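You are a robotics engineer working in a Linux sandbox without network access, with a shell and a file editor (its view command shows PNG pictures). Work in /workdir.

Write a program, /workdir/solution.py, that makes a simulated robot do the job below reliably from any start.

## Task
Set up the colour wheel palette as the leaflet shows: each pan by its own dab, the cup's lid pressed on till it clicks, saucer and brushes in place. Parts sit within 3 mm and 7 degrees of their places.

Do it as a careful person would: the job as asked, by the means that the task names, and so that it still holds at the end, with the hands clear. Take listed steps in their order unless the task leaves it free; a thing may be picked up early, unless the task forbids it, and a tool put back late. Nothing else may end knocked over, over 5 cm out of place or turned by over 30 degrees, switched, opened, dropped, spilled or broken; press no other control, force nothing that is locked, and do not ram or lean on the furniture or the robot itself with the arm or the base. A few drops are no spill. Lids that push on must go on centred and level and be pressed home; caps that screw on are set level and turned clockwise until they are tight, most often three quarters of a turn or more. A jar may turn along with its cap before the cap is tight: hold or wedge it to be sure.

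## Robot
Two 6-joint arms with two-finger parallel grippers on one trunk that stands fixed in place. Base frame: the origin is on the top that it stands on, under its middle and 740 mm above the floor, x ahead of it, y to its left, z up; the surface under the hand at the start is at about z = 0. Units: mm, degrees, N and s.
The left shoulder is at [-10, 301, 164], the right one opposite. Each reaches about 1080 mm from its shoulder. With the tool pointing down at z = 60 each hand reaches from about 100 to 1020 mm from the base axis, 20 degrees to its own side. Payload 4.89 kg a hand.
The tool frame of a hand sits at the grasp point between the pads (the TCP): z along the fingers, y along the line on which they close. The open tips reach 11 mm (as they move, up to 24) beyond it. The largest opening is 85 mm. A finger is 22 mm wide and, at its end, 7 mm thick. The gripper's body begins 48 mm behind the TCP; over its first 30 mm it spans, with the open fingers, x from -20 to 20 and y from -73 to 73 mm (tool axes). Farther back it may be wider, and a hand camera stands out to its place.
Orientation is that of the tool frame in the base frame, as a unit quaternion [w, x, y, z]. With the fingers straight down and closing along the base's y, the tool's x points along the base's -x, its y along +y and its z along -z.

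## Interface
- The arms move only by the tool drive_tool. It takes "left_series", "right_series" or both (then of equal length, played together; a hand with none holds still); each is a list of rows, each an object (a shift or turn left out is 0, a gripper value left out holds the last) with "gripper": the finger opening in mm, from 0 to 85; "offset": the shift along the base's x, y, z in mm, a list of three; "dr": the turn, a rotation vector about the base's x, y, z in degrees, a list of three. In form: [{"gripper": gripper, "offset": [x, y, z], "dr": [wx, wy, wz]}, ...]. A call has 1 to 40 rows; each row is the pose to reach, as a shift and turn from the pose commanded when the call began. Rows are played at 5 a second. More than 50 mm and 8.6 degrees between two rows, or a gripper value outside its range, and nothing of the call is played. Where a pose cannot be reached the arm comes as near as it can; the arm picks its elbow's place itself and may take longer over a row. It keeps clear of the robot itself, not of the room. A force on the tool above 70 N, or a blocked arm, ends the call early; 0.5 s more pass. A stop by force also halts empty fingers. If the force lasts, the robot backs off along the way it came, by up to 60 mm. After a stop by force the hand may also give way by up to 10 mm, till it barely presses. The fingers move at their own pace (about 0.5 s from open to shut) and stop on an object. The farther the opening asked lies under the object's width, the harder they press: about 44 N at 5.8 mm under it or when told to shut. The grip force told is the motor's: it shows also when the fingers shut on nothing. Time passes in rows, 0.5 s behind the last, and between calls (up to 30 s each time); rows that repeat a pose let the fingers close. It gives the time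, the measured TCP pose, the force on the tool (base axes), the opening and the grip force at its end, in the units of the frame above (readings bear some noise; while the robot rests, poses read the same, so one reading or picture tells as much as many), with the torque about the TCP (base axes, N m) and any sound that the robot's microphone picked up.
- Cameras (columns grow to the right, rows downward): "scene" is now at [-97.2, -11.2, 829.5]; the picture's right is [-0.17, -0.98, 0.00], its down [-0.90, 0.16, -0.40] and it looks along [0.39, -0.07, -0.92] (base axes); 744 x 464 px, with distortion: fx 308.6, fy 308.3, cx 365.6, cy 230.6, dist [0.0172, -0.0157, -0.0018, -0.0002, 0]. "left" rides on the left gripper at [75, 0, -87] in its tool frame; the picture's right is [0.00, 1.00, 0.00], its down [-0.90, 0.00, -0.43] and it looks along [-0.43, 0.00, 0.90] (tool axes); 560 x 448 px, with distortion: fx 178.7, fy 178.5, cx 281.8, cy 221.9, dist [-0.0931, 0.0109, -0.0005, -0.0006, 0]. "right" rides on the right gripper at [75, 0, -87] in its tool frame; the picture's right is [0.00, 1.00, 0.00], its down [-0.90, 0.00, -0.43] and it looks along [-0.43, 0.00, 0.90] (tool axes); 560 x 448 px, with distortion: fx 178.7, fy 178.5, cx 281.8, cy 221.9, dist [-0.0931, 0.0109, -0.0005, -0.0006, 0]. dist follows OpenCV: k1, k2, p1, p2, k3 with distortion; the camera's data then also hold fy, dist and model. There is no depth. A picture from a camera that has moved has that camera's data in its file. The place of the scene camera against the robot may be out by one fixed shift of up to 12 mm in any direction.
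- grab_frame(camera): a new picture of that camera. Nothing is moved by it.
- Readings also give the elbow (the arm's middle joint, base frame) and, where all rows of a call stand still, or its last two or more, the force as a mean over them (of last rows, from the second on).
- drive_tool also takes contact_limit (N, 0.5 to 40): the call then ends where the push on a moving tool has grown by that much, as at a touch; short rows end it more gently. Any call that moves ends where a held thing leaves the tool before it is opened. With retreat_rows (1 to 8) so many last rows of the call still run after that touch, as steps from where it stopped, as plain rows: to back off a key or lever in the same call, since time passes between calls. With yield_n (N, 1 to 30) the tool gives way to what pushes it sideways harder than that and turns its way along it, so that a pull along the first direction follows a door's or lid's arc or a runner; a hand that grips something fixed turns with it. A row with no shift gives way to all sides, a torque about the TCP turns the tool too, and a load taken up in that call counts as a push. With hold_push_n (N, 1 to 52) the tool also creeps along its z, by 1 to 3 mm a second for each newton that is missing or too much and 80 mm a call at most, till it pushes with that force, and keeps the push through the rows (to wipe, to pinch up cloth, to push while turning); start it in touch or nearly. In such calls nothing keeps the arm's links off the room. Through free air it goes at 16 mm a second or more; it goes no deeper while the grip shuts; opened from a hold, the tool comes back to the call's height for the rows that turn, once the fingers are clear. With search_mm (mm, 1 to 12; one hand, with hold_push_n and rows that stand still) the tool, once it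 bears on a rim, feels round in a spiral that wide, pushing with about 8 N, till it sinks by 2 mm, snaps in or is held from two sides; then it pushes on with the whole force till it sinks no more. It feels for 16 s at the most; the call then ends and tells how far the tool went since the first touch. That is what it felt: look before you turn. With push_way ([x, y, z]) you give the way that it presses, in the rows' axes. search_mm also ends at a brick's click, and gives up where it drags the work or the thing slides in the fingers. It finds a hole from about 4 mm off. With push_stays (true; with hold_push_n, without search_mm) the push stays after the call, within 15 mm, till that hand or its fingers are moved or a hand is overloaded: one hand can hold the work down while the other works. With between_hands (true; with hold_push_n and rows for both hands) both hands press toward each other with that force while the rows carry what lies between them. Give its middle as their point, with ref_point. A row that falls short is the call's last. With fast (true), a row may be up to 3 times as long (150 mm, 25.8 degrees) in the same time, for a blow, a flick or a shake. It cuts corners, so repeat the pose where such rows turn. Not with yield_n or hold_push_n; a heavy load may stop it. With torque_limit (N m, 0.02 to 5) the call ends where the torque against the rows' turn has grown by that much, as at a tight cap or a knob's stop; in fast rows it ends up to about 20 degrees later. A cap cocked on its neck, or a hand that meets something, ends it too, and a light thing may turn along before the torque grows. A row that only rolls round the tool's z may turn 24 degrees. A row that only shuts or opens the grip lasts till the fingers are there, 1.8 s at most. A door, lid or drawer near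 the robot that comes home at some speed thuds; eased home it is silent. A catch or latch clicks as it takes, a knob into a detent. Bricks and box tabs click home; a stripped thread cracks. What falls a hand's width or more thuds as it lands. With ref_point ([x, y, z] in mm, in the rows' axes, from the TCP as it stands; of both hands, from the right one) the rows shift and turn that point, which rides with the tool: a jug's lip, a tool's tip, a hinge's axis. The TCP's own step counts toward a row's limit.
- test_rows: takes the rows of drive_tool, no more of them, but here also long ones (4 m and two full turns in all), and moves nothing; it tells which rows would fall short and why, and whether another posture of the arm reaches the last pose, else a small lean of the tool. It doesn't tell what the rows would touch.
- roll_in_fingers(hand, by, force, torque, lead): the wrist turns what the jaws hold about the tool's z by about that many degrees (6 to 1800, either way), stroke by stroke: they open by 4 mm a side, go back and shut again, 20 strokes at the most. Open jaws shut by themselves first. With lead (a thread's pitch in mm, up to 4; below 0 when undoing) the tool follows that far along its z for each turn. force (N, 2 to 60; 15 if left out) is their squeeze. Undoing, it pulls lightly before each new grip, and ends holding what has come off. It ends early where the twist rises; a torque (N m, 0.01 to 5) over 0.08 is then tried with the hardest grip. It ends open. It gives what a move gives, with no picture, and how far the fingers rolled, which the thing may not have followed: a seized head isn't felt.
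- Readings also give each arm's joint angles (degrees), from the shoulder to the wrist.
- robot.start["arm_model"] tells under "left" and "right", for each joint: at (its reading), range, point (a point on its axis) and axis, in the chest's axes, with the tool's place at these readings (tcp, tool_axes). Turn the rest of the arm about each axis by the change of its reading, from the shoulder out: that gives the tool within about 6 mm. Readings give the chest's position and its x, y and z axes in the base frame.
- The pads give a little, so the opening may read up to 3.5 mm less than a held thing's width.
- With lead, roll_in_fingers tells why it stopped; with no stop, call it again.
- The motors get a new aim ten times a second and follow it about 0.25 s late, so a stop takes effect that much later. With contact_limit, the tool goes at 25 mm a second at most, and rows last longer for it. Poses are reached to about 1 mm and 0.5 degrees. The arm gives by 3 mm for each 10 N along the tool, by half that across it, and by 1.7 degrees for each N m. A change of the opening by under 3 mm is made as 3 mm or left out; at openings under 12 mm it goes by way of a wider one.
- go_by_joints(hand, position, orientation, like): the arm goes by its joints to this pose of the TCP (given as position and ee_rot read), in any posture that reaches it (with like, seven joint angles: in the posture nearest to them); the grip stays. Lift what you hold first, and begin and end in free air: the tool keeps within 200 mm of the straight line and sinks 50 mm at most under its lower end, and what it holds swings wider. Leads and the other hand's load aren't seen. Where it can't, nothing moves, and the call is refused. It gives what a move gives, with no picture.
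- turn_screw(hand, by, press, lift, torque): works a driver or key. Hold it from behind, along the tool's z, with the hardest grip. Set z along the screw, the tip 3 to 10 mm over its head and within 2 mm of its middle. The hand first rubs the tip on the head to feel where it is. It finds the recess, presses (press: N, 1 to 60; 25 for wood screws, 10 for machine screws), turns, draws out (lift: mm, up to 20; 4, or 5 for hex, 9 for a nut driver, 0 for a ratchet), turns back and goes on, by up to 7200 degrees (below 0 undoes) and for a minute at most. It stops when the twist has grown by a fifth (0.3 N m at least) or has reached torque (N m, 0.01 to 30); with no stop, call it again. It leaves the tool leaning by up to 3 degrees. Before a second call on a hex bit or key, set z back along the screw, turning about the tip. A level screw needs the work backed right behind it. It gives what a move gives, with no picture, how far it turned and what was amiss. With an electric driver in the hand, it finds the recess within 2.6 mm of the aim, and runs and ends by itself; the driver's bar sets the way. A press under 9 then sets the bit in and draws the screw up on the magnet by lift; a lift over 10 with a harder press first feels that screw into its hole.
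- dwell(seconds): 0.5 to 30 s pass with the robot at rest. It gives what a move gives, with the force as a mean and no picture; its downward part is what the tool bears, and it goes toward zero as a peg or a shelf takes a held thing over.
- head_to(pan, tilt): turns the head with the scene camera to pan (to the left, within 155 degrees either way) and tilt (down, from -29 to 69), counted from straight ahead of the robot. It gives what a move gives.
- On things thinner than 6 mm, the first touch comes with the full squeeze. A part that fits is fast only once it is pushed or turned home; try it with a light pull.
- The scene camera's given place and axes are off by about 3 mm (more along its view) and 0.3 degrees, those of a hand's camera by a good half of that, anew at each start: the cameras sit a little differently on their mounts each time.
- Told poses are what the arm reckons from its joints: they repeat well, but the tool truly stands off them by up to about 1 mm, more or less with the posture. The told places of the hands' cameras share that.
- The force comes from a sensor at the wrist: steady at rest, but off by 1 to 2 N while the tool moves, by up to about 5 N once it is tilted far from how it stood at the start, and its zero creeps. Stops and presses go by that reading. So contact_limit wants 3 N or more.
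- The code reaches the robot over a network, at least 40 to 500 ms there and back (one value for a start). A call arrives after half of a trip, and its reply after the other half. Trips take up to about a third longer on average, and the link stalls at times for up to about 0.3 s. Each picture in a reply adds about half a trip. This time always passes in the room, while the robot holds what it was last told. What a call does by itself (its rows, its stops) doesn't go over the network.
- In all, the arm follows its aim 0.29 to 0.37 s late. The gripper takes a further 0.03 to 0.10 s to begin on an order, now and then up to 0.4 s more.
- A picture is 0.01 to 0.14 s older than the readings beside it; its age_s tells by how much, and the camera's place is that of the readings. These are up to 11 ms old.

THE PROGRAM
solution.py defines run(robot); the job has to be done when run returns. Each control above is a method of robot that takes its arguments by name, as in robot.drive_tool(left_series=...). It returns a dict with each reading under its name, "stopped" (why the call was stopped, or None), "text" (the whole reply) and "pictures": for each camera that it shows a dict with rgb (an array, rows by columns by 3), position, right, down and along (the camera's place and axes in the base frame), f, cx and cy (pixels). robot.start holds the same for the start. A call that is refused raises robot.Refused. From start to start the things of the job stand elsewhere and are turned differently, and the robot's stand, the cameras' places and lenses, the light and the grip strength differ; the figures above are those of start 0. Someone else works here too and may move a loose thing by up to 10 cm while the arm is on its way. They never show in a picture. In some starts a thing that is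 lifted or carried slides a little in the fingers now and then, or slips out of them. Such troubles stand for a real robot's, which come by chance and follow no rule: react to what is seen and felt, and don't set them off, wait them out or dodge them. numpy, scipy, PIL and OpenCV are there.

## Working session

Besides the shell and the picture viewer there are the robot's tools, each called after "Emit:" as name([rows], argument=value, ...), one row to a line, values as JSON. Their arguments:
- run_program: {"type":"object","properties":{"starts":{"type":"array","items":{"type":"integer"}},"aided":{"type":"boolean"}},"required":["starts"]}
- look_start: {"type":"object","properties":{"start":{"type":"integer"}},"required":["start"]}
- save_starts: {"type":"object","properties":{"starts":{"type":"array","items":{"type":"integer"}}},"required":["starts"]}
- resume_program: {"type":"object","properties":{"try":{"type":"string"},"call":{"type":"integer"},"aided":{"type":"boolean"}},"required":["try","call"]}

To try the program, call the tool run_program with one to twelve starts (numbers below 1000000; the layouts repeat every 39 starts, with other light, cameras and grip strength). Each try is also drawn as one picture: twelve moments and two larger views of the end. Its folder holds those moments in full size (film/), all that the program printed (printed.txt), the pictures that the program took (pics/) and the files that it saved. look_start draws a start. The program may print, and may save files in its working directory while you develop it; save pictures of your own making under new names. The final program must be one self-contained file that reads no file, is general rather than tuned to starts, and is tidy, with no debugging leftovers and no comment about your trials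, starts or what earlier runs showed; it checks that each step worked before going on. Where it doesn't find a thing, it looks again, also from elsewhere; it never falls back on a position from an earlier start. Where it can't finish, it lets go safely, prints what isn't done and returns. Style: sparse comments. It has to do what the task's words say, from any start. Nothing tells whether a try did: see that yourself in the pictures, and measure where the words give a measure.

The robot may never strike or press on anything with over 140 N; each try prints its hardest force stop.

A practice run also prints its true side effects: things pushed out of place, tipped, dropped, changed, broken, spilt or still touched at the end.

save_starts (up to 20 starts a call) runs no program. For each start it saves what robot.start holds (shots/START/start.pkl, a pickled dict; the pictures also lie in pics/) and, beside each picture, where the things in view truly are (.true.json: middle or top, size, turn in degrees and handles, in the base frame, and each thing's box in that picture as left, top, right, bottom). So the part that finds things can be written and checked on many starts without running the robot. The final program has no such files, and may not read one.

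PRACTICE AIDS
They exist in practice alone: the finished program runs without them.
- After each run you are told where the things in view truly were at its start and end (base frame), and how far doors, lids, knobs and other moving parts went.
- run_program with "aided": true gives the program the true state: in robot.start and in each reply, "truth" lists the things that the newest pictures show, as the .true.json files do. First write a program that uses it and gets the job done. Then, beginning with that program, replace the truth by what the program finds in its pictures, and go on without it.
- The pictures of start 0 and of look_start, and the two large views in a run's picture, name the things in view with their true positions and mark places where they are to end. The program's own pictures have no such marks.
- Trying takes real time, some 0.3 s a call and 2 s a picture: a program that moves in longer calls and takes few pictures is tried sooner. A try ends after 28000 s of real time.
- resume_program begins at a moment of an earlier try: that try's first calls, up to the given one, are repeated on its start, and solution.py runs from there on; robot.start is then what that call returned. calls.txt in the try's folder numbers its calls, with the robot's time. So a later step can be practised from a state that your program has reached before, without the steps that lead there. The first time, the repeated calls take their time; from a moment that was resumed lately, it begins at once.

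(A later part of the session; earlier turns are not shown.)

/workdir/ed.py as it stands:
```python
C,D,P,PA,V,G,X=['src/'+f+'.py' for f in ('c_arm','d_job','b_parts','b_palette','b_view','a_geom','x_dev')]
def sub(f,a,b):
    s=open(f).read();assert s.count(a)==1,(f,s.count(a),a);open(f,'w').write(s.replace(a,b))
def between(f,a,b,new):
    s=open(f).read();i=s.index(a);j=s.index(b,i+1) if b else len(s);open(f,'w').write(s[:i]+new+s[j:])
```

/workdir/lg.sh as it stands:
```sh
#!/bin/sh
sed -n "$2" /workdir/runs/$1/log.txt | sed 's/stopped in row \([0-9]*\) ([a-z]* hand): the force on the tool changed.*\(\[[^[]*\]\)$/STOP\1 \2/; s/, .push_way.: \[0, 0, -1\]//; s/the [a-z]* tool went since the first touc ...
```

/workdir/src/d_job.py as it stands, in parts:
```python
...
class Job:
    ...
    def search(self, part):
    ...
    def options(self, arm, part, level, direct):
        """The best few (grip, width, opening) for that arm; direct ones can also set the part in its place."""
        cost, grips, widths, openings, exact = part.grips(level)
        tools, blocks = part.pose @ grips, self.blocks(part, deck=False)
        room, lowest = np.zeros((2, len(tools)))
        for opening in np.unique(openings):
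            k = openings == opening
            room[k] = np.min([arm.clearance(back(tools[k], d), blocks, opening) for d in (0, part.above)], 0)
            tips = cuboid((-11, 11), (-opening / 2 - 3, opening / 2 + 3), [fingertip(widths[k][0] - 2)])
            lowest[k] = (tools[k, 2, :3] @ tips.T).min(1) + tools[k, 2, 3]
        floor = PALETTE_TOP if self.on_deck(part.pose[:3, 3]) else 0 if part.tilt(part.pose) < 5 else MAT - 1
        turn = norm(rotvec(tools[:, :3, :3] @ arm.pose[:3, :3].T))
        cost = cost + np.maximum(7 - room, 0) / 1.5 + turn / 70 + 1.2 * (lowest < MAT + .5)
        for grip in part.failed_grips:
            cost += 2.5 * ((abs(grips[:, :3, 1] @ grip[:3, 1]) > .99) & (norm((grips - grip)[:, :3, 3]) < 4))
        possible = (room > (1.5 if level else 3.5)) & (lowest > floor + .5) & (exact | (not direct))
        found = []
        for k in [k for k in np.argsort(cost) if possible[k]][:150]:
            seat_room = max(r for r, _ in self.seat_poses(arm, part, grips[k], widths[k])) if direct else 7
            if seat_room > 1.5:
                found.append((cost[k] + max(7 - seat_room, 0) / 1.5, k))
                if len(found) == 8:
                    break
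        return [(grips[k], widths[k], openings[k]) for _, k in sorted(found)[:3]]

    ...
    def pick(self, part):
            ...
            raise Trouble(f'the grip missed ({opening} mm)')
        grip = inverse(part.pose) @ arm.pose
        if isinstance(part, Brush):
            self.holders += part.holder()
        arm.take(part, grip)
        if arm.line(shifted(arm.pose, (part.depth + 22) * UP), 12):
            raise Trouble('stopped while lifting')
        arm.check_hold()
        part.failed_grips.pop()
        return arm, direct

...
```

Emit:
run_program(starts=[25,26,27,29,30,33,34,37,38], aided=true)

```text
start 25: the program ran to its end; ended at 789 s after 553 calls; force stops 0; side effects: none; picture: runs/025_start25/film.png
truly, at the start (base frame, mm): colour wheel palette middle [302.0, -20.0, 18.0], turned -90.0 degrees; blue paint pan middle [249.0, 367.0, 14.0], turned -40.0 degrees; orange paint pan middle [235.0, 294.0, 14.0], turned -130.0 degrees; black paint pan middle [231.0, 235.0, 14.0], turned -147.0 degrees; green paint pan middle [337.0, 390.0, 13.0], turned 80.0 degrees; pink paint pan middle [287.0, 280.0, 14.0], turned -1.0 degrees; grey paint pan middle [327.0, 170.0, 13.0], turned 89.0 degrees; red paint pan middle [176.0, -209.0, 11.0], turned -116.0 degrees; teal paint pan middle [232.0, -306.0, 14.0], turned 50.0 degrees; brown paint pan middle [234.0, -413.0, 14.0], turned -59.0 degrees; yellow paint pan middle [325.0, -231.0, 14.0], turned 120.0 degrees; purple paint pan middle [277.0, -357.0, 14.0], turned -93.0 degrees; beige paint pan middle [296.0, -435.0, 11.0], turned -168.0 degrees; wash brush middle [362.0, -332.0, 76.0], turned -90.0 degrees; quill brush middle [362.0, -394.0, 76.0], turned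 -90.0 degrees; water cup middle [415.0, 192.0, 26.0], turned 0.0 degrees
truly, at the end (base frame, mm): colour wheel palette middle [301.0, -23.0, 18.0], turned -89.0 degrees; blue paint pan middle [239.0, -71.0, 17.0], turned -149.0 degrees; orange paint pan middle [363.0, -70.0, 17.0], turned 151.0 degrees; black paint pan middle [337.0, 28.0, 17.0], turned -120.0 degrees; green paint pan middle [238.0, 1.0, 17.0], turned 151.0 degrees; pink paint pan middle [302.0, -107.0, 17.0], turned -89.0 degrees; grey paint pan middle [363.0, 2.0, 17.0], turned -150.0 degrees; red paint pan middle [337.0, -96.0, 17.0], turned -59.0 degrees; teal paint pan middle [229.0, -35.0, 17.0], turned 0.0 degrees; brown paint pan middle [300.0, 37.0, 17.0], turned 90.0 degrees; yellow paint pan middle [373.0, -35.0, 17.0], turned -179.0 degrees; purple paint pan middle [265.0, -97.0, 17.0], turned -119.0 degrees; beige paint pan middle [265.0, 28.0, 17.0], turned -59.0 degrees; wash brush middle [335.0, -158.0, 79.0], turned -100.0 degrees; quill brush middle [268.0, -158.0, 79.0], turned -99.0 degrees; water cup middle [301.0, -35.0, 31.0], turned -11.0 degrees
Everything is in its place.

start 26: the program ran to its end; ended at 872 s after 609 calls; force stops 0; side effects: none; picture: runs/025_start26/film.png
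truly, at the start (base frame, mm): colour wheel palette middle [248.0, 1.0, 18.0], turned -88.0 degrees; blue paint pan middle [181.0, 378.0, 14.0], turned -122.0 degrees; orange paint pan middle [201.0, 265.0, 14.0], turned 138.0 degrees; black paint pan middle [232.0, 207.0, 14.0], turned 152.0 degrees; green paint pan middle [305.0, 389.0, 14.0], turned -96.0 degrees; pink paint pan middle [276.0, 269.0, 14.0], turned -128.0 degrees; grey paint pan middle [288.0, 208.0, 14.0], turned -138.0 degrees; red paint pan middle [231.0, -214.0, 12.0], turned -170.0 degrees; teal paint pan middle [187.0, -335.0, 14.0], turned 138.0 degrees; brown paint pan middle [235.0, -431.0, 14.0], turned -165.0 degrees; yellow paint pan middle [291.0, -260.0, 14.0], turned -8.0 degrees; purple paint pan middle [277.0, -311.0, 14.0], turned 96.0 degrees; beige paint pan middle [283.0, -424.0, 14.0], turned -78.0 degrees; wash brush middle [365.0, -340.0, 76.0], turned -90.0 degrees; quill brush middle [365.0, -402.0, 76.0], turned -90.0 degrees; water cup middle [381.0, 249.0, 28.0], turned -40.0 degrees
truly, at the end (base frame, mm): colour wheel palette middle [249.0, -2.0, 18.0], turned -90.0 degrees; blue paint pan middle [187.0, -50.0, 17.0], turned 30.0 degrees; orange paint pan middle [312.0, -49.0, 17.0], turned -29.0 degrees; black paint pan middle [285.0, 49.0, 17.0], turned 60.0 degrees; green paint pan middle [186.0, 22.0, 17.0], turned -30.0 degrees; pink paint pan middle [249.0, -86.0, 17.0], turned -90.0 degrees; grey paint pan middle [311.0, 23.0, 17.0], turned -150.0 degrees; red paint pan middle [285.0, -76.0, 17.0], turned -60.0 degrees; teal paint pan middle [177.0, -14.0, 17.0], turned -179.0 degrees; brown paint pan middle [248.0, 59.0, 17.0], turned 90.0 degrees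; yellow paint pan middle [320.0, -13.0, 17.0], turned 1.0 degrees; purple paint pan middle [214.0, -76.0, 17.0], turned 60.0 degrees; beige paint pan middle [212.0, 48.0, 17.0], turned -60.0 degrees; wash brush middle [284.0, -137.0, 79.0], turned -99.0 degrees; quill brush middle [217.0, -138.0, 79.0], turned -61.0 degrees; water cup middle [249.0, -13.0, 31.0], turned -41.0 degrees
orange pan: it is not where it was
green pan: stopped while lifting
Everything is in its place.

start 27: the program ran to its end; ended at 677 s after 521 calls; force stops 0; side effects: none; picture: runs/025_start27/film.png
truly, at the start (base frame, mm): colour wheel palette middle [302.0, -20.0, 18.0], turned -90.0 degrees; blue paint pan middle [212.0, 394.0, 14.0], turned 140.0 degrees; orange paint pan middle [212.0, 294.0, 14.0], turned -5.0 degrees; black paint pan middle [181.0, 205.0, 14.0], turned -53.0 degrees; green paint pan middle [330.0, 319.0, 14.0], turned 88.0 degrees; pink paint pan middle [282.0, 285.0, 14.0], turned -8.0 degrees; grey paint pan middle [251.0, 211.0, 14.0], turned 69.0 degrees; red paint pan middle [184.0, -244.0, 14.0], turned 19.0 degrees; teal paint pan middle [189.0, -298.0, 14.0], turned 178.0 degrees; brown paint pan middle [179.0, -421.0, 14.0], turned -150.0 degrees; yellow paint pan middle [244.0, -211.0, 13.0], turned -160.0 degrees; purple paint pan middle [287.0, -320.0, 14.0], turned -9.0 degrees; beige paint pan middle [326.0, -438.0, 11.0], turned 171.0 degrees; wash brush middle [362.0, -332.0, 76.0], turned -90.0 degrees; quill brush middle [362.0, -394.0, 76.0], turned -90.0 degrees; water cup middle [367.0, 186.0, 28.0], turned -99.0 degrees
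truly, at the end (base frame, mm): colour wheel palette middle [302.0, -20.0, 18.0], turned -90.0 degrees; blue paint pan middle [240.0, -68.0, 17.0], turned -150.0 degrees; orange paint pan middle [364.0, -68.0, 17.0], turned -30.0 degrees; black paint pan middle [338.0, 31.0, 17.0], turned -120.0 degrees; green paint pan middle [239.0, 4.0, 17.0], turned -30.0 degrees; pink paint pan middle [302.0, -104.0, 17.0], turned -91.0 degrees; grey paint pan middle [364.0, 4.0, 17.0], turned 30.0 degrees; red paint pan middle [338.0, -94.0, 17.0], turned 120.0 degrees; teal paint pan middle [230.0, -31.0, 17.0], turned -180.0 degrees; brown paint pan middle [302.0, 41.0, 17.0], turned 90.0 degrees; yellow paint pan middle [374.0, -32.0, 17.0], turned 180.0 degrees; purple paint pan middle [266.0, -94.0, 17.0], turned 60.0 degrees; beige paint pan middle [266.0, 31.0, 17.0], turned 120.0 degrees; wash brush middle [335.0, -156.0, 79.0], turned -79.0 degrees; quill brush middle [269.0, -156.0, 79.0], turned -40.0 degrees; water cup middle [302.0, -31.0, 31.0], turned -129.0 degrees
Everything is in its place.

start 29: the program ran to its end; ended at 1135 s after 753 calls; force stops 0; side effects: none; picture: runs/025_start29/film.png
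truly, at the start (base frame, mm): colour wheel palette middle [300.0, -27.0, 18.0], turned -95.0 degrees; blue paint pan middle [229.0, 393.0, 12.0], turned 3.0 degrees; orange paint pan middle [199.0, 294.0, 14.0], turned -79.0 degrees; black paint pan middle [217.0, 212.0, 14.0], turned 12.0 degrees; green paint pan middle [269.0, 319.0, 14.0], turned -170.0 degrees; pink paint pan middle [279.0, 253.0, 14.0], turned 51.0 degrees; grey paint pan middle [281.0, 190.0, 14.0], turned 62.0 degrees; red paint pan middle [179.0, -231.0, 13.0], turned -155.0 degrees; teal paint pan middle [171.0, -337.0, 11.0], turned -93.0 degrees; brown paint pan middle [181.0, -435.0, 12.0], turned -72.0 degrees; yellow paint pan middle [302.0, -250.0, 14.0], turned 71.0 degrees; purple paint pan middle [324.0, -308.0, 14.0], turned 75.0 degrees; beige paint pan middle [251.0, -437.0, 12.0], turned 115.0 degrees; wash brush middle [362.0, -332.0, 76.0], turned -90.0 degrees; quill brush middle [362.0, -394.0, 76.0], turned -90.0 degrees; water cup middle [366.0, 194.0, 28.0], turned 179.0 degrees
truly, at the end (base frame, mm): colour wheel palette middle [299.0, -29.0, 18.0], turned -95.0 degrees; blue paint pan middle [233.0, -71.0, 17.0], turned -155.0 degrees; orange paint pan middle [356.0, -82.0, 17.0], turned 145.0 degrees; black paint pan middle [339.0, 18.0, 17.0], turned 54.0 degrees; green paint pan middle [239.0, 0.0, 17.0], turned 145.0 degrees; pink paint pan middle [291.0, -112.0, 17.0], turned -95.0 degrees; grey paint pan middle [363.0, -11.0, 17.0], turned 25.0 degrees; red paint pan middle [328.0, -106.0, 17.0], turned 115.0 degrees; teal paint pan middle [227.0, -35.0, 17.0], turned -5.0 degrees; brown paint pan middle [304.0, 30.0, 17.0], turned -95.0 degrees;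 yellow paint pan middle [370.0, -48.0, 17.0], turned -5.0 degrees; purple paint pan middle [257.0, -100.0, 17.0], turned 55.0 degrees; beige paint pan middle [268.0, 24.0, 17.0], turned 115.0 degrees; wash brush middle [321.0, -167.0, 79.0], turned -84.0 degrees; quill brush middle [254.0, -162.0, 79.0], turned -85.0 degrees; water cup middle [298.0, -41.0, 31.0], turned -177.0 degrees
beige pan: its place cannot be reached with
teal pan: stopped on the way: stopped in r
teal pan: it is not where it was
brown pan: stopped while lifting
brown pan: stopped while lifting
saucer: stopped on the way: stopped in r
Everything is in its place.

start 30: the program ran to its end; ended at 803 s after 623 calls; force stops 0; side effects: none; picture: runs/025_start30/film.png
truly, at the start (base frame, mm): colour wheel palette middle [302.0, -120.0, 18.0], turned -90.0 degrees; blue paint pan middle [171.0, 263.0, 11.0], turned 98.0 degrees; orange paint pan middle [226.0, 159.0, 14.0], turned 13.0 degrees; black paint pan middle [213.0, 71.0, 12.0], turned -81.0 degrees; green paint pan middle [269.0, 271.0, 14.0], turned 145.0 degrees; pink paint pan middle [321.0, 172.0, 14.0], turned -156.0 degrees; grey paint pan middle [287.0, 114.0, 14.0], turned 3.0 degrees; red paint pan middle [171.0, -349.0, 12.0], turned 58.0 degrees; teal paint pan middle [227.0, -444.0, 14.0], turned -22.0 degrees; brown paint pan middle [173.0, -487.0, 12.0], turned 67.0 degrees; yellow paint pan middle [280.0, -309.0, 13.0], turned 117.0 degrees; purple paint pan middle [305.0, -414.0, 14.0], turned -159.0 degrees; beige paint pan middle [283.0, -520.0, 14.0], turned -99.0 degrees; wash brush middle [362.0, -432.0, 76.0], turned -90.0 degrees; quill brush middle [362.0, -494.0, 76.0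], turned -90.0 degrees; water cup middle [362.0, 114.0, 28.0], turned -90.0 degrees
truly, at the end (base frame, mm): colour wheel palette middle [302.0, -122.0, 18.0], turned -90.0 degrees; blue paint pan middle [240.0, -170.0, 17.0], turned -150.0 degrees; orange paint pan middle [364.0, -170.0, 17.0], turned -30.0 degrees; black paint pan middle [338.0, -71.0, 17.0], turned -120.0 degrees; green paint pan middle [240.0, -98.0, 17.0], turned -30.0 degrees; pink paint pan middle [302.0, -205.0, 17.0], turned 90.0 degrees; grey paint pan middle [364.0, -98.0, 17.0], turned 30.0 degrees; red paint pan middle [338.0, -196.0, 17.0], turned 121.0 degrees; teal paint pan middle [230.0, -134.0, 17.0], turned 0.0 degrees; brown paint pan middle [302.0, -62.0, 17.0], turned -89.0 degrees; yellow paint pan middle [373.0, -134.0, 17.0], turned -180.0 degrees; purple paint pan middle [266.0, -197.0, 17.0], turned -120.0 degrees; beige paint pan middle [265.0, -71.0, 17.0], turned 120.0 degrees; wash brush middle [336.0, -258.0, 79.0], turned -101.0 degrees; quill brush middle [269.0, -258.0, 79.0], turned -100.0 degrees; water cup middle [302.0, -134.0, 31.0], turned -99.0 degrees
purple pan: it is not where it was
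Everything is in its place.

start 33: the program ran to its end; ended at 691 s after 562 calls; force stops 0; side effects: none; picture: runs/025_start33/film.png
truly, at the start (base frame, mm): colour wheel palette middle [325.0, -136.0, 18.0], turned -89.0 degrees; blue paint pan middle [180.0, 293.0, 14.0], turned 121.0 degrees; orange paint pan middle [200.0, 242.0, 14.0], turned 89.0 degrees; black paint pan middle [204.0, 129.0, 14.0], turned 46.0 degrees; green paint pan middle [288.0, 290.0, 14.0], turned 173.0 degrees; pink paint pan middle [313.0, 258.0, 14.0], turned 148.0 degrees; grey paint pan middle [259.0, 141.0, 14.0], turned -4.0 degrees; red paint pan middle [182.0, -306.0, 12.0], turned 91.0 degrees; teal paint pan middle [217.0, -420.0, 14.0], turned -12.0 degrees; brown paint pan middle [195.0, -533.0, 12.0], turned 106.0 degrees; yellow paint pan middle [287.0, -352.0, 14.0], turned -8.0 degrees; purple paint pan middle [311.0, -418.0, 14.0], turned 23.0 degrees; beige paint pan middle [287.0, -488.0, 14.0], turned 11.0 degrees; wash brush middle [362.0, -432.0, 76.0], turned -90.0 degrees; quill brush middle [362.0, -494.0, 76.0], turned -90.0 degrees; water cup middle [324.0, 185.0, 28.0], turned 91.0 degrees
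truly, at the end (base frame, mm): colour wheel palette middle [325.0, -136.0, 18.0], turned -89.0 degrees; blue paint pan middle [264.0, -185.0, 17.0], turned -149.0 degrees; orange paint pan middle [388.0, -183.0, 17.0], turned -29.0 degrees; black paint pan middle [360.0, -85.0, 17.0], turned 61.0 degrees; green paint pan middle [263.0, -113.0, 17.0], turned 151.0 degrees; pink paint pan middle [326.0, -220.0, 17.0], turned -89.0 degrees; grey paint pan middle [387.0, -111.0, 17.0], turned 31.0 degrees; red paint pan middle [363.0, -210.0, 17.0], turned 121.0 degrees; teal paint pan middle [254.0, -149.0, 17.0], turned 1.0 degrees; brown paint pan middle [324.0, -76.0, 17.0], turned 90.0 degrees; yellow paint pan middle [398.0, -147.0, 17.0], turned 1.0 degrees; purple paint pan middle [290.0, -211.0, 17.0], turned 61.0 degrees; beige paint pan middle [288.0, -86.0, 17.0], turned 122.0 degrees; wash brush middle [361.0, -271.0, 79.0], turned -99.0 degrees; quill brush middle [295.0, -272.0, 79.0], turned -99.0 degrees; water cup middle [325.0, -148.0, 31.0], turned 79.0 degrees
lid: no grip can be reached
Everything is in its place.

start 34: the program ran to its end; ended at 863 s after 540 calls; force stops 0; side effects: none; picture: runs/025_start34/film.png
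truly, at the start (base frame, mm): colour wheel palette middle [302.0, -20.0, 18.0], turned -90.0 degrees; blue paint pan middle [200.0, 381.0, 14.0], turned 68.0 degrees; orange paint pan middle [213.0, 298.0, 14.0], turned -8.0 degrees; black paint pan middle [197.0, 196.0, 14.0], turned -86.0 degrees; green paint pan middle [277.0, 333.0, 14.0], turned 112.0 degrees; pink paint pan middle [318.0, 271.0, 14.0], turned -74.0 degrees; grey paint pan middle [240.0, 182.0, 13.0], turned 52.0 degrees; red paint pan middle [173.0, -225.0, 12.0], turned -118.0 degrees; teal paint pan middle [173.0, -294.0, 12.0], turned -52.0 degrees; brown paint pan middle [207.0, -397.0, 14.0], turned -119.0 degrees; yellow paint pan middle [317.0, -204.0, 11.0], turned 171.0 degrees; purple paint pan middle [312.0, -325.0, 14.0], turned -83.0 degrees; beige paint pan middle [266.0, -402.0, 14.0], turned 161.0 degrees; wash brush middle [362.0, -332.0, 76.0], turned -90.0 degrees; quill brush middle [362.0, -394.0, 76.0], turned -90.0 degrees; water cup middle [401.0, 232.0, 26.0], turned -88.0 degrees
truly, at the end (base frame, mm): colour wheel palette middle [300.0, -19.0, 18.0], turned -89.0 degrees; blue paint pan middle [239.0, -68.0, 17.0], turned 31.0 degrees; orange paint pan middle [363.0, -67.0, 17.0], turned -29.0 degrees; black paint pan middle [336.0, 32.0, 17.0], turned -119.0 degrees; green paint pan middle [238.0, 4.0, 17.0], turned 150.0 degrees; pink paint pan middle [301.0, -103.0, 17.0], turned -89.0 degrees; grey paint pan middle [363.0, 5.0, 17.0], turned 31.0 degrees; red paint pan middle [337.0, -93.0, 17.0], turned -60.0 degrees; teal paint pan middle [229.0, -32.0, 17.0], turned 1.0 degrees; brown paint pan middle [299.0, 41.0, 17.0], turned -89.0 degrees;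 yellow paint pan middle [373.0, -31.0, 17.0], turned -179.0 degrees; purple paint pan middle [266.0, -94.0, 17.0], turned -119.0 degrees; beige paint pan middle [264.0, 31.0, 17.0], turned 121.0 degrees; wash brush middle [335.0, -154.0, 79.0], turned -60.0 degrees; quill brush middle [270.0, -155.0, 79.0], turned -100.0 degrees; water cup middle [301.0, -32.0, 31.0], turned -99.0 degrees
orange pan: it is not where it was
Everything is in its place.

start 37: the program ran to its end; ended at 716 s after 541 calls; force stops 0; side effects: none; picture: runs/025_start37/film.png
truly, at the start (base frame, mm): colour wheel palette middle [235.0, -29.0, 18.0], turned -2.0 degrees; blue paint pan middle [198.0, 311.0, 14.0], turned 13.0 degrees; orange paint pan middle [205.0, 255.0, 14.0], turned 90.0 degrees; black paint pan middle [226.0, 178.0, 14.0], turned 24.0 degrees; green paint pan middle [207.0, 363.0, 12.0], turned -11.0 degrees; pink paint pan middle [281.0, 259.0, 14.0], turned 10.0 degrees; grey paint pan middle [296.0, 219.0, 14.0], turned 1.0 degrees; red paint pan middle [234.0, -207.0, 8.0], turned 178.0 degrees; teal paint pan middle [237.0, -302.0, 14.0], turned -98.0 degrees; brown paint pan middle [226.0, -399.0, 14.0], turned 50.0 degrees; yellow paint pan middle [294.0, -262.0, 14.0], turned -12.0 degrees; purple paint pan middle [296.0, -309.0, 14.0], turned -154.0 degrees; beige paint pan middle [285.0, -397.0, 14.0], turned 7.0 degrees; wash brush middle [363.0, -346.0, 76.0], turned -94.0 degrees; quill brush middle [359.0, -408.0, 76.0], turned -94.0 degrees; water cup middle [398.0, 220.0, 28.0], turned 82.0 degrees
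truly, at the end (base frame, mm): colour wheel palette middle [235.0, -29.0, 18.0], turned -3.0 degrees; blue paint pan middle [280.0, -93.0, 17.0], turned 118.0 degrees; orange paint pan middle [286.0, 31.0, 17.0], turned 58.0 degrees; black paint pan middle [186.0, 9.0, 17.0], turned -33.0 degrees; green paint pan middle [209.0, -90.0, 17.0], turned 58.0 degrees; pink paint pan middle [319.0, -32.0, 17.0], turned -2.0 degrees; grey paint pan middle [214.0, 35.0, 17.0], turned -61.0 degrees; red paint pan middle [311.0, 4.0, 17.0], turned -152.0 degrees; teal paint pan middle [244.0, -101.0, 17.0], turned -93.0 degrees; brown paint pan middle [175.0, -26.0, 17.0], turned 177.0 degrees; yellow paint pan middle [250.0, 43.0, 17.0], turned 88.0 degrees; purple paint pan middle [308.0, -68.0, 17.0], turned 148.0 degrees; beige paint pan middle [184.0, -62.0, 17.0], turned 28.0 degrees; wash brush middle [372.0, -1.0, 79.0], turned -98.0 degrees; quill brush middle [369.0, -68.0, 79.0], turned -96.0 degrees; water cup middle [248.0, -29.0, 31.0], turned 77.0 degrees
Everything is in its place.

start 38: the program ran to its end; ended at 753 s after 534 calls; force stops 0; side effects: none; picture: runs/025_start38/film.png
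truly, at the start (base frame, mm): colour wheel palette middle [317.0, -23.0, 18.0], turned -89.0 degrees; blue paint pan middle [212.0, 391.0, 13.0], turned -138.0 degrees; orange paint pan middle [214.0, 287.0, 14.0], turned -97.0 degrees; black paint pan middle [201.0, 240.0, 14.0], turned 151.0 degrees; green paint pan middle [299.0, 381.0, 14.0], turned 46.0 degrees; pink paint pan middle [272.0, 280.0, 14.0], turned -3.0 degrees; grey paint pan middle [271.0, 198.0, 14.0], turned -40.0 degrees; red paint pan middle [215.0, -232.0, 14.0], turned -105.0 degrees; teal paint pan middle [195.0, -297.0, 14.0], turned -68.0 degrees; brown paint pan middle [212.0, -366.0, 14.0], turned -12.0 degrees; yellow paint pan middle [287.0, -252.0, 14.0], turned -8.0 degrees; purple paint pan middle [306.0, -341.0, 14.0], turned 17.0 degrees; beige paint pan middle [234.0, -433.0, 12.0], turned -157.0 degrees; wash brush middle [362.0, -332.0, 76.0], turned -90.0 degrees; quill brush middle [362.0, -394.0, 76.0], turned -90.0 degrees; water cup middle [338.0, 193.0, 28.0], turned 146.0 degrees
truly, at the end (base frame, mm): colour wheel palette middle [317.0, -24.0, 18.0], turned -89.0 degrees; blue paint pan middle [256.0, -72.0, 17.0], turned -149.0 degrees; orange paint pan middle [381.0, -70.0, 17.0], turned -29.0 degrees; black paint pan middle [352.0, 28.0, 17.0], turned 61.0 degrees; green paint pan middle [254.0, 0.0, 17.0], turned -29.0 degrees; pink paint pan middle [319.0, -108.0, 17.0], turned -89.0 degrees; grey paint pan middle [379.0, 2.0, 17.0], turned 31.0 degrees; red paint pan middle [355.0, -97.0, 17.0], turned -60.0 degrees; teal paint pan middle [245.0, -37.0, 17.0], turned 1.0 degrees; brown paint pan middle [315.0, 36.0, 17.0], turned -89.0 degrees;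 yellow paint pan middle [390.0, -34.0, 17.0], turned 1.0 degrees; purple paint pan middle [283.0, -99.0, 17.0], turned 62.0 degrees; beige paint pan middle [280.0, 26.0, 17.0], turned 121.0 degrees; wash brush middle [353.0, -158.0, 79.0], turned -99.0 degrees; quill brush middle [287.0, -160.0, 79.0], turned -79.0 degrees; water cup middle [318.0, -36.0, 31.0], turned 136.0 degrees
Everything is in its place.
```

```bash
cd /workdir; grep -H "FINAL\|NOT SEATED\|Traceback" runs/025_*/log.txt | cut -c6-130; grep -h "short" runs/025_*/log.txt | grep -v TEST | cut -c1-250 | head -5; sh_(){ n=$(grep -n "$2" runs/$1/log.txt | head -1 | cut -d: -f1); echo "== $1"; ./lg.sh $1 "$((n-$3)),$((n+$4))p" 140; }; sh_ 025_start33 'no grip can' 3 9; sh_ 025_start29 'cannot be reached' 5 0 ;  sh_ 025_start29 'stopped on the way' 4 9; sh_ 025_start29 '!! pick brown' 5 14
```

```text
025_start30/log.txt: 802.7 FINAL off yellow pan [ 375.1 -132.    17. ] t0 err [ 2.1  2.  -0. ] y0 truetilt 0
025_start30/log.txt: 802.7 FINAL off purple pan [ 267.4 -194.8   17. ] t0 err [ 1.4  2.2 -0. ] y0 truetilt 0
 380.7    #242 {'contact_limit': 6} z 36.7 F [0.0, -0.7, 0.7] o 46.0 None ["right hand out of reach, approached as far as the arm can: row 4 (row 4: the arm would meet the robot's body; short by 3.0 mm and 0.0 degrees)"]
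 383.8    #244 {} z 50.7 F [-0.1, -0.8, -0.5] o 34.0 None ["right hand out of reach, approached as far as the arm can: row 2 (row 2: the arm would meet the robot's body; short by 5.0 mm and 0.0 degrees)"]
 821.4    #541 {} z 41.2 F [0.0, -2.4, -1.6] o 36.0 None ["right hand out of reach, approached as far as the arm can: row 2 (row 2: the arm would meet the robot's body; short by 7.0 mm and 0.0 degrees)"]
 551.9    #423 {} z 58.2 F [-1.0, -0.2, -0.6] o 33.9 None ["right hand out of reach, approached as far as the arm can: row 3 (row 3: the arm would meet the robot's body; short by 6.0 mm and 0.0 degrees)"]
== 025_start33
 480.5   obs [394.5 299.1   9.3] t0 err [0.5 0.1 0.3] y0 truetilt 8 b [59. 70. 75.] c 1.0
 484.2 reach #415 lid left [393.7 294.6  28.5  80.   27.5  -4.8] slant 28 53.0 True
 484.2   obs [394.6 299.7   7.7] t5 err [ 0.6  0.7 -1.3] y0 truetilt 8 b [76. 67.] c 1.0
 486.9 !! reach_for lid no grip can be reached
 508.2 survey [ 326.2 -148.8  -88.8] [array([-2.3,  1. , -0.7]), array([ 0.4,  0.4, -2.9])] lost []
 510.3   obs [394.7 298.4  11.1] t7 err [ 0.7 -0.6  2.1] y0 truetilt 8 b [76. 70. 68.] c 1.0
 515.6 reach #441 lid left [399.3 299.4  32.4  -0.3  -2.7  18.9] slant 12 53.0 True
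 515.6   obs [395.1 299.1  12.9] t13 err [1.1 0.1 3.9] y0 truetilt 8 b [67. 82.] c 1.0
 520.1 reach #445 lid left [ 397.2  296.5   34.8 -102.    29.7    0.7] slant 40 53.0 True
 520.1   obs [395.4 298.8  11.8] t12 err [ 1.4 -0.2  2.8] y0 truetilt 8 b [59. 78. 58.] c 0.96
 522.1    #449 {'contact_limit': 6} z 33.6 F [-0.4, -0.6, 1.4] o 65.3
 526.7   picked 53.3 17.3 [-12.7  -0.4  25.3]
 530.2   in hand [-12.7  -0.4  25.3] [ 325.5 -148.9   81.1] t0 err [ -68.5 -447.9   72.1] y0 truetilt 8 pal [ 326.3 -148.3  -88.8]
== 025_start29
 385.1    TEST right hand would fall short: row 1 (row 1: the arm would meet the robot's body; short by 10.0 mm and 0.0 degrees; another pos
 385.1    TEST right hand would fall short: row 1, 2, 3, 4, 5, 6, 7, 8, 9, 10, 11, 12, 13, 14, 15, 16, 17, 18, 19, 20, 21, 22, 23, 24, 25, 2
 385.1    TEST right hand would fall short: row 1, 2, 3, 4, 5, 6, 7, 8, 9, 10, 11, 12, 13, 14, 15, 16, 17, 18, 19, 20, 21, 22, 23, 24, 25, 2
 385.1    TEST right hand would fall short: row 1, 2, 3, 4, 5, 6, 7, 8, 9, 10, 11, 12, 13, 14, 15, 16, 17, 18, 19, 20, 21, 22, 23, 24, 25, 2
 385.1    TEST right hand would fall short: row 1, 2, 3, 4, 5, 6, 7, 8, 9, 10, 11, 12, 13, 14, 15, 16, 17, 18, 19, 20, 21, 22, 23, 24, 25, 2
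 385.1 !! insert beige pan its place cannot be reached with this grip
== 025_start29
 523.0   obs [ 490.1 -430.5    8.1] t0 err [ 0.1 -0.5  0.1] y-0 truetilt 0 b [84. 84.] c 1.19
 525.7    #343 {'contact_limit': 6} z 31.5 F [-0.4, 0.5, 0.3] o 46.5
 530.3   picked 34.0 17.4 [-0.4 -0.5 31.5]
 530.3    #347 {} z 142.3 F [-0.3, -0.2, -0.5] o 29.2  row 3 : the held thing left the tool []
 531.9 !! insert teal pan stopped on the way: stopped in row 3 (right hand): the held thing left the tool; the commanded pose is now the mea
 556.7 survey [298.  -40.7 -95.1] [array([ 0.9,  0.2, -0.9]), array([-2.5,  1.2, -1. ])] lost []
 568.2   obs [ 505.8 -430.4    7.7] t0 err [ 0.8 -0.4 -0.3] y0 truetilt 0 b [nan 78. 90.] c 1.14
 573.1 reach #371 teal pan right [ 505.8 -430.4   31.2   85.1    0.     0. ] slant 0 34.0 True
 573.1 !! observe teal pan it is not where it was
 573.1    #373 {'contact_limit': 15} z 95.2 F [-0.2, 0.3, -0.9] o 46.5
 599.2 survey [298.2 -40.6 -95.1] [array([ 0.9,  0.2, -0.9]), array([-2.5,  1.2, -1. ])] lost []
 608.8   obs [ 450.6 -368.2    8.2] t0 err [ 0.6 -0.2  0.2] y-1 truetilt 0 b [80. 87. 90.] c 1.24
 614.8 reach #396 teal pan right [ 450.4 -370.    32.7  -95.5    8.    -0.7] slant 8 34.0 True
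 614.8   obs [ 450.4 -368.5    8.9] t0 err [ 0.4 -0.5  0.9] y-0 truetilt 0 b [90. 84.] c 1.01
== 025_start29
 718.4   obs [ 182.9 -434.4   13.4] t25 err [1.9 0.6 1.4] y-1 truetilt 13 b [62. 92.] c 1.17
 720.7 reach #481 brown pan right [ 192.1 -438.7   37.2    0.3    8.8   29.5] slant 45 34.0 False
 720.7   obs [ 182.9 -434.5   13.1] t24 err [1.9 0.5 1.1] y-1 truetilt 13 b [64. 91. 88.] c 1.21
 722.4    #484 {'contact_limit': 6} z 37.1 F [0.1, -1.4, -0.5] o 54.5
 725.6    #486 {} z 62.5 F [0.1, -1.5, -0.9] o 29.2  row 3 : the held thing left the tool []
 726.9 !! pick brown pan stopped while lifting
 728.3    #488 {'contact_limit': 15} z 96.8 F [-0.2, -1.4, -1.3] o 42.5
 752.4 survey [298.  -40.6 -95.1] [array([ 0.9,  0.2, -0.9]), array([-2.5,  1.2, -1. ])] lost []
 766.0 reach #508 brown pan right [ 184.4 -437.5   34.2 -184.7    2.5   30.9] slant 31 34.0 False
 766.0   obs [ 171.5 -436.7    9.1] t0 err [0.5 0.3 1.1] y-1 truetilt 0 b [89. 80. 67.] c 1.04
 767.6    #511 {'contact_limit': 6} z 33.1 F [0.1, -0.9, -1.0] o 54.5
 771.0    #513 {} z 57.1 F [-1.0, -0.8, -1.6] o 29.2  row 3 : the held thing left the tool []
 772.5 !! pick brown pan stopped while lifting
 773.9    #515 {'contact_limit': 15} z 91.5 F [-0.4, -1.1, -1.3] o 40.5
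 803.3 survey [297.9 -40.5 -95.1] [array([ 0.9,  0.2, -0.9]), array([-2.5,  1.2, -1. ])] lost []
 815.9 reach #536 brown pan right [ 182.5 -443.8   30.2   -9.1    7.    43.4] slant 44 34.0 False
 815.9   obs [ 168.3 -442.1    8.8] t0 err [ 1.3 -0.1  0.8] y-0 truetilt 0 b [58. 69. 81.] c 1.07
 817.6    #539 {'contact_limit': 6} z 29.5 F [0.2, -2.0, -1.1] o 54.0
 821.4    #541 {} z 41.2 F [0.0, -2.4, -1.6] o 36.0 None ["right hand out of reach, approached as far as the arm can: row 2 (row 2: the arm 
 822.6   picked 36.0 18.0 [-9.2  0.1 31.2]
```

```bash
cd /workdir && sh_(){ n=$(grep -n "$2" runs/$1/log.txt | head -1 | cut -d: -f1); echo "== $1"; ./lg.sh $1 "$((n-$3)),$((n+$4))p" 140; }; sh_ 025_start29 'short by 3.0' 2 22 | uniq -w 60 | grep -v "row 1, 2, 3, 4, 5"; sh_ 025_start29 'short by 7.0 mm and 0.0 degrees)"' 0 12 | uniq -w 60; grep -A32 "^class Posture" src/a_geom.py
```

```text
== 025_start29
 379.0 reach #239 beige pan right [ 253.4 -440.4   35.6   24.3    9.     8.7] slant 8 34.0 True
 379.0   obs [ 251.9 -437.1   11.4] t12 err [ 0.9 -0.1 -0.6] y1 truetilt 12 b [81. 74.] c 1.14
 380.7    #242 {'contact_limit': 6} z 36.7 F [0.0, -0.7, 0.7] o 46.0 None ["right hand out of reach, approached as far as the arm can: row 4
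 383.8    #244 {} z 50.7 F [-0.1, -0.8, -0.5] o 34.0 None ["right hand out of reach, approached as far as the arm can: row 2 (row 2: the arm
 385.1   picked 34.0 17.4 [-2.5  0.3 33.5]
 385.1    TEST right hand would fall short: row 1 (row 1: the arm would meet the robot's body; short by 10.0 mm and 0.0 degrees; another pos
 385.1    TEST right hand would fall short: row 1 (row 1: the arm would meet the robot's body; short by 10.0 mm and 0.0 degrees; another pos
 385.1 !! insert beige pan its place cannot be reached with this grip
 394.9    #257 {'contact_limit': 4} z 33.8 F [0.0, -0.3, 0.7] o 34.0  row 18 :  []
 400.7    #259 {'contact_limit': 15} z 61.6 F [-0.4, 0.0, -0.8] o 41.2
 402.7   aside done
 402.7    #260 {'contact_limit': 15} z 100.9 F [0.1, -0.3, -0.8] o 41.2
 409.3   obs [ 490.5 -432.1    8.7] t0 err [ 0.5 -1.1  0.7] y0 truetilt 0 b [75.] c 1.21
 412.4 reach #266 beige pan right [ 490.5 -432.1   31.   -60.    -0.    -0. ] slant 0 22.0 True
 412.4   obs [ 490.2 -432.     8.1] t0 err [ 0.2 -1.   0.1] y-0 truetilt 0 b [71. 77.] c 1.2
 414.0    #269 {'contact_limit': 6} z 30.2 F [-0.4, 0.3, 0.1] o 34.0
 418.9   picked 22.0 17.2 [-0.3 -0.  30.2]
== 025_start29
 821.4    #541 {} z 41.2 F [0.0, -2.4, -1.6] o 36.0 None ["right hand out of reach, approached as far as the arm can: row 2 (row 2: the arm 
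 822.6   picked 36.0 18.0 [-9.2  0.1 31.2]
 827.0    #544 {'contact_limit': 4} z 29.3 F [-0.1, -1.8, 1.9] o 36.0  row 18 :  []
 832.8    #546 {'contact_limit': 15} z 48.8 F [-0.4, -1.5, 1.0] o 42.8
 834.7   aside done
 837.8   obs [ 489.2 -430.2    8.6] t0 err [ 0.2 -0.2  0.6] y-0 truetilt 0 b [88.] c 0.95
 840.5 reach #552 brown pan right [ 489.1 -430.2   30.1  -45.4    0.    -0. ] slant 0 34.0 True
 840.5   obs [ 489.1 -430.1    8.1] t0 err [ 0.1 -0.1  0.1] y-0 truetilt 0 b [85. 74.] c 1.07
 842.1    #555 {'contact_limit': 6} z 30.3 F [0.4, 0.4, 0.1] o 45.5
 846.9   picked 34.0 17.4 [ 0.  -0.2 30.2]
 852.1   in hand [ 1.4 -0.3 30.5] [302.7  31.4  44.9] t0 err [-0.3 -0.6  1.9] y0 truetilt 0 pal [298.3 -41.2 -95.1]
 854.1    #563 {'contact_limit': 4} z 47.6 F [0.1, 0.7, 0.3] o 34.0  row 6 :  []
 855.9    #564 {'contact_limit': 7} z 47.6 F [0.3, 0.7, 0.6] o 34.0  row 4 :  []
class Posture:
    """Where the links of one arm (side 1 left, -1 right) are for an array of tool poses."""

    def __init__(self, side, T):
        x, y, z, p = (T[:, :3, k] for k in range(4))
        base = np.array([60., 420. * side, 164.])
        flange = p - 242 * z
        span = norm((flange - base)[:, :2])
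        self.pan = heading(flange - base) + side * np.degrees(np.arcsin(np.minimum(134 / span, 1)))
        out = yawed(self.pan)[:, :, 0]
        inward = side * np.cross(out, UP)
        axis = unit(side * np.cross(inward, z))
        wrist = flange - 100 * axis
        reach, height = dot(wrist - base, out), wrist[:, 2] - base[2]
        bend = np.arccos(np.clip((reach ** 2 + height ** 2 - 425 ** 2 - 392 ** 2) / (2 * 425 * 392), -1, 1))
        lift = np.arctan2(reach, height) - np.arctan2(392 * np.sin(bend), 425 + 392 * np.cos(bend))
        elbow = base + 425 * (np.sin(lift)[:, None] * out + np.cos(lift)[:, None] * UP)
        self.roll = np.degrees(np.arctan2(dot(y, axis), -dot(x, axis)))
        self.room = 6 * np.min([172 - abs(self.roll), 163 - np.degrees(bend), np.degrees(bend) - 10,
                                (span - 140) / 6, 70 - abs(angle_between(z, inward) - 90)], 0)
        fore = wrist - 127 * inward
        self.wrist = np.stack([flange, flange + 35 * axis, wrist], 1)
        self.forearm = np.stack([wrist - 64 * inward] + [fore + t * (elbow - fore) for t in (0, .2, .4, .6, .8)], 1)
        self.bars = [(base + 60 * inward, base + 150 * inward, 63), (base + 137 * inward, elbow + 137 * inward, 88)]


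STAND = [block((60, y), top, radius) for y in (-420, 420) for top, radius in ((76, 103), (217, 85))]
STAND += [block((0, 0), 52, 55), block((0, 0), 170, 28)]
CAMERA = np.array([75., 0, -87, 1])
MAST = np.array([[10., 0, 100], [-100., 0, 830]])
```

```bash
cd /workdir && cat > e.py <<'E'
from ed import *
sub(D,"        part.failed_grips.pop()\n","")
for f in (D,P):
    s=open(f).read().replace('failed_grips','tried_grips');open(f,'w').write(s)
E
python3 e.py; python3 - <<'E'
import re,glob
n=0
for d in sorted(glob.glob('runs/0[12]*/log.txt')):
    if int(d[5:8])<19: continue
    n+=1;L=open(d).read().split('\n');name=None
    for i,l in enumerate(L):
        m=re.search(r'reach #\d+ (.*?) (left|right) .*slant (\d+) (\S+) (\w+)',l)
        if m: name=m[1];g=m.groups()[2:]
        if 'held thing left' in l and '#' in l:
            t=next((re.search(r'truetilt (\d+)',k)[1] for k in L[i+1:] if 'obs [' in k and 'truetilt' in k),None)
            print(d[5:-8],name,g,'z',re.search(r' z (\S+)',l)[1],'->tilt',t,'thud' in l)
print(n)
E
cat t_fall.py | head -20; ls runs | tr '\n' ' ' | sed 's/_start/:/g' | cut -c1-900
```

```text
019_start48 brown pan ('31', '22.0', 'False') z 65.3 ->tilt 0 False
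019_start71 lid ('0', '53.0', 'True') z 88.7 ->tilt 0 False
021_start44 pink pan ('0', '34.0', 'True') z 76.9 ->tilt 0 False
021_start67 beige pan ('12', '34.0', 'False') z 41.8 ->tilt 0 False
021_start70 lid ('0', '53.0', 'True') z 89.4 ->tilt 0 False
021_start96 purple pan ('13', '34.0', 'False') z 42.8 ->tilt 0 False
021_start96 purple pan ('13', '34.0', 'False') z 67.4 ->tilt 0 False
021_start96 purple pan ('13', '34.0', 'False') z 200.1 ->tilt 180 True
021_start96 lid ('0', '53.0', 'True') z 90.1 ->tilt 0 False
024_start21 blue pan ('16', '22.0', 'True') z 79.3 ->tilt 0 False
025_start25 lid ('0', '53.0', 'True') z 89.1 ->tilt 0 False
025_start26 green pan ('16', '34.0', 'True') z 65.8 ->tilt 0 False
025_start29 teal pan ('0', '34.0', 'True') z 142.3 ->tilt 0 False
025_start29 brown pan ('45', '34.0', 'False') z 62.5 ->tilt 0 False
025_start29 brown pan ('31', '34.0', 'False') z 57.1 ->tilt 0 False
025_start29 saucer ('0', '48.0', 'True') z 120.0 ->tilt 12 False
43
from dev import *
class Rob: start={}
ims=[]
def truthpose(p,u):
    T=frame(R=yawed(u['yaw'])) if u['tilt']<45 else frame(R=yawed(u['yaw'])@rotation([90,0,0] if isinstance(p,Pan) else [0,90,0]))
    return shifted(T,np.array(u['centre'])-p.middle(T))
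for r,names in (('015_start7',['teal pan']),('015_start19',['red pan']),('015_start29',['brown pan']),('016_start2',['beige pan','quill brush','wash brush']),('016_start5',['red pan','quill brush','wash brush']),('016_start11',['yellow pan','purple pan','brown pan','quill brush'])):
    V=dviews(r)
    O=[v for v in V if v.tag.startswith('overlook') and v.hand=='right']
    deck=[v for v in V if v.tag.startswith('circle')][-3:]
    if r=='015_start29': O=[v for v in O if 470<v.n<486]
    elif r[2]=='6': O=O[-4:-2]
    O=O[:2];TR=O[1].truth if r[2]=='5' else V[-1].truth
    for name in names:
        j=Job(Rob);j.palette=O[1].palette;j.middle_y=j.palette[1,3];j.surveys=1
        for p in j.parts:
            u=TR.get(tname(p))
            if u and p.name!=name: p.found(truthpose(p,u),[])
            if p.name==name: part,tu=p,u
        regs=[Region(O,(315,j.middle_y-260),(255,300),False)]+[Region(deck,j.palette[:2,3],(175,175),True)]*(r[2]=='6')
003:4 004:0 005:1 006:1 007:1 008:3 009:0 010:35 010:7 011:0 011:10 011:12 011:19 011:20 011:23 011:27 011:29 011:32 011:6 011:8 011:9 012:3 012:4 013:23 013:3 013:4 014:3 015:0 015:19 015:29 015:6 015:7 015:8 016:11 016:13 016:2 016:5 017:10 017:13 017:19 017:7 018:13 018:20 019:40 019:48 019:49 019:51 019:55 019:57 019:62 019:71 020:3 021:101 021:42 021:44 021:50 021:67 021:70 021:75 021:96 022:0 022:18 022:2 022:28 022:35 022:4 022:5 022:6 023:7 024:14 024:15 024:17 024:19 024:21 024:22 024:24 024:6 024:8 025:25 025:26 025:27 025:29 025:30 025:33 025:34 025:37 025:38 
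```

```bash
cd /workdir && sh_(){ n=$(grep -n "$2" runs/$1/log.txt | head -1 | cut -d: -f1); echo "== $1"; ./lg.sh $1 "$((n-$3)),$((n+$4))p" 150; }; sh_ 025_start25 'held thing left' 10 4; grep -c "  click" runs/02[1-5]_*/log.txt | grep -v ":0" | wc -l; grep -h "  click" runs/02[1-5]_*/log.txt | cut -c9- | sort | uniq -c; grep -h "snap" runs/02[1-5]_*/log.txt | sed 's/.*#[0-9]* //; s/ z .* F \[.*, \(.*\)\] o.*/ \1/' | sort | awk '{k=$1 $2; a[k]=a[k] " " $NF} END{for(k in a) print k, a[k]}'
```

```text
== 025_start25
 579.5    #410 {'contact_limit': 6} z 28.4 F [1.2, 1.3, 0.7] o 64.8
 584.6   picked 52.9 15.5 [ 0.7  0.3 23.2]
 588.0   in hand [ 3.3  0.  23.3] [297.1 -35.1  81.1] t0 pal [299.9 -35.6 -89.5]
 590.8    #419 {'contact_limit': 4} z 75.0 F [0.7, 2.0, 1.6] o 52.4  row 8 :  []
 593.1    #420 {'contact_limit': 8} z 73.5 F [0.2, 1.3, 2.9] o 52.4  row 6 :  []
 595.0    #421 {'contact_limit': 16} z 67.9 F [0.7, 2.9, 9.0] o 52.4
 597.2   home [ 0.8 -0.8 -0.4]
 599.5    #423 {'contact_limit': 15} z 90.9 F [0.7, 1.4, -0.8] o 59.9
 603.8    #426 {'contact_limit': 4} z 88.1 F [0.4, 1.5, 1.2] o 32.1  row 9 :  []
 606.3    #427 {'contact_limit': 36} z 81.1 F [-2.5, 3.8, 27.9] o 31.3 None ['heard: snap']
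 611.5    #428 {} z 89.1 F [0.3, 1.3, 0.1] o 32.4  row 2 : the held thing left the tool []
 614.1   click True
 616.6   EXAM ok lid [ 0.  -0.  -0.2] [300.3 -35.7  50.8] t0 [60. 79.] 0.96
 625.1   obs [ 395.4 -232.4   13.8] t6 err [-0.6 -0.4 -1.2] y0 truetilt 0 b [68. 63. 52.] c 0.63
 628.5 reach #442 saucer right [ 393.5 -233.    33.8 -140.     1.7   -5.5] slant 0 48.0 True
25
     25  click True
{'contact_limit':8}  1.3 1.3
{'hold_push_n':8,  1.0 1.8
{'contact_limit':36}  1.2 2.2 2.2 2.3 2.5 2.5 2.8 2.9 26.7 27.9 28.6 3.0 3.0 3.1 3.2 3.6 3.9 4.0 4.8 4.9 5.4 5.6 6.3 8.6
{}0.3  0.3
{'contact_limit':4}  0.5
{'contact_limit':16}  11.0 11.9 12.7 13.0 6.9
```

```bash
cd /workdir && for f in $(grep -l "{} z.*snap\|'contact_limit': 4} z.*snap\|'contact_limit': 8} z.*snap" runs/02[1-5]_*/log.txt); do r=$(basename $(dirname $f)); n=$(grep -n "snap" $f | head -1 | cut -d: -f1); echo "== $r"; ./lg.sh $r "$((n-3)),$((n+4))p" 125; done | grep -v "picked"
```

```text
== 023_start7
 657.6   in hand [-6.1 -0.6 26.2] [301.2 -31.4  80.3] t3 err [-116.8 -492.4   74.3] y0 truetilt 0 pal [301.6 -31.7 -90.6]
 658.9    #490 {'contact_limit': 4} z 75.4 F [0.4, 0.6, 2.0] o 52.8  row 10 :  []
 661.4   home [0.3 0.2 4.2]
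 661.4    #491 {} z 75.3 F [0.5, 0.6, 0.3] o 60.0 None ['heard: snap']
 662.8    #492 {'contact_limit': 15} z 100.3 F [0.1, 1.0, 0.1] o 60.0
 666.5   EXAM ok lid [0.2 0.  1.1] [302.  -31.9  52.1] t0 err [-116.  -492.9   46.1] y0 truetilt 0 [81. 67.] 1.0
 677.0   obs [ 392.1 -218.9   15.1] t0 err [0.1 1.1 0.1] y0 truetilt 0 b [69. 70. 48.] c 0.59
 680.2 reach #506 saucer right [ 392.  -218.9   35.2 -140.     0.1   -0.1] slant 0 48.0 True
== 024_start19
 606.8   in hand [-0.  -0.  23.8] [239.6 -30.7  80.9] t0 pal [240.  -30.2   6.4]
 608.9    #489 {'contact_limit': 4} z 78.6 F [0.5, -0.1, 0.8] o 53.6  row 6 :  []
 610.6    #490 {'contact_limit': 8} z 71.7 F [3.1, 1.3, 1.3] o 53.6  row 9 :  ['heard: snap']
 613.0   home [ 0.6 -0.2  2.9]
 614.3    #492 {'contact_limit': 15} z 98.8 F [0.5, 0.0, 0.3] o 60.8
 618.1   EXAM ok lid [-0.6 -0.   0.8] [239.4 -30.2  51.8] t0 [57. 85.] 0.93
 624.6   obs [ 389.5 -319.5   13.9] t0 err [-0.5  0.5 -1.1] y0 truetilt 0 b [74. 41. 53.] c 0.72
== 024_start8
 682.8    #444 {'contact_limit': 8} z 71.2 F [0.8, -0.7, 0.8] o 53.6  row 6 :  []
 684.9   home [-0.1 -0.5  0.8]
 686.3    #446 {'contact_limit': 15} z 97.5 F [0.9, -0.4, -1.5] o 60.8
 691.4    #449 {'contact_limit': 4} z 81.8 F [0.4, -0.2, 0.5] o 31.6  row 13 :  ['heard: snap']
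 694.9    #450 {'contact_limit': 36} z 81.2 F [0.2, -1.0, 3.6] o 35.6  row 19 :  []
 702.3   click True
 705.1   EXAM ok lid [-1.   0.2  1.9] [300.2 -84.6  52.9] t0 err [ -65.8 -409.6   40.9] y0 truetilt 0 [61. 84.] 0.97
 711.2   obs [ 343.5 -332.    16.2] t10 err [ 1.5 -1.   1.2] y0 truetilt 0 b [72. 59. 64.] c 0.66
== 025_start27
 532.9   in hand [ 2.1  0.1 23.6] [300.5 -31.8  80.1] t1 err [ -96.5 -320.8   68.1] y0 truetilt 0 pal [301.5 -31.5 -90.1]
 534.4    #425 {'contact_limit': 4} z 75.8 F [0.2, 0.5, 0.6] o 52.5  row 9 :  []
 536.8    #426 {'contact_limit': 8} z 70.3 F [0.2, -0.2, 1.3] o 52.5  row 8 :  ['heard: snap']
 539.0   home [ 0.7 -0.8  1.7]
 540.4    #428 {'contact_limit': 15} z 98.0 F [0.0, 0.0, 0.9] o 59.5
 544.6   EXAM ok lid [0.4 0.5 0. ] [301.7 -30.8  51. ] t0 err [ -95.3 -319.8   39. ] y0 truetilt 0 [63. 83.] 1.0
 550.8   obs [ 390.7 -222.6   14.2] t0 err [-0.3  0.4 -0.8] y0 truetilt 0 b [62. 64. 47.] c 0.66
```

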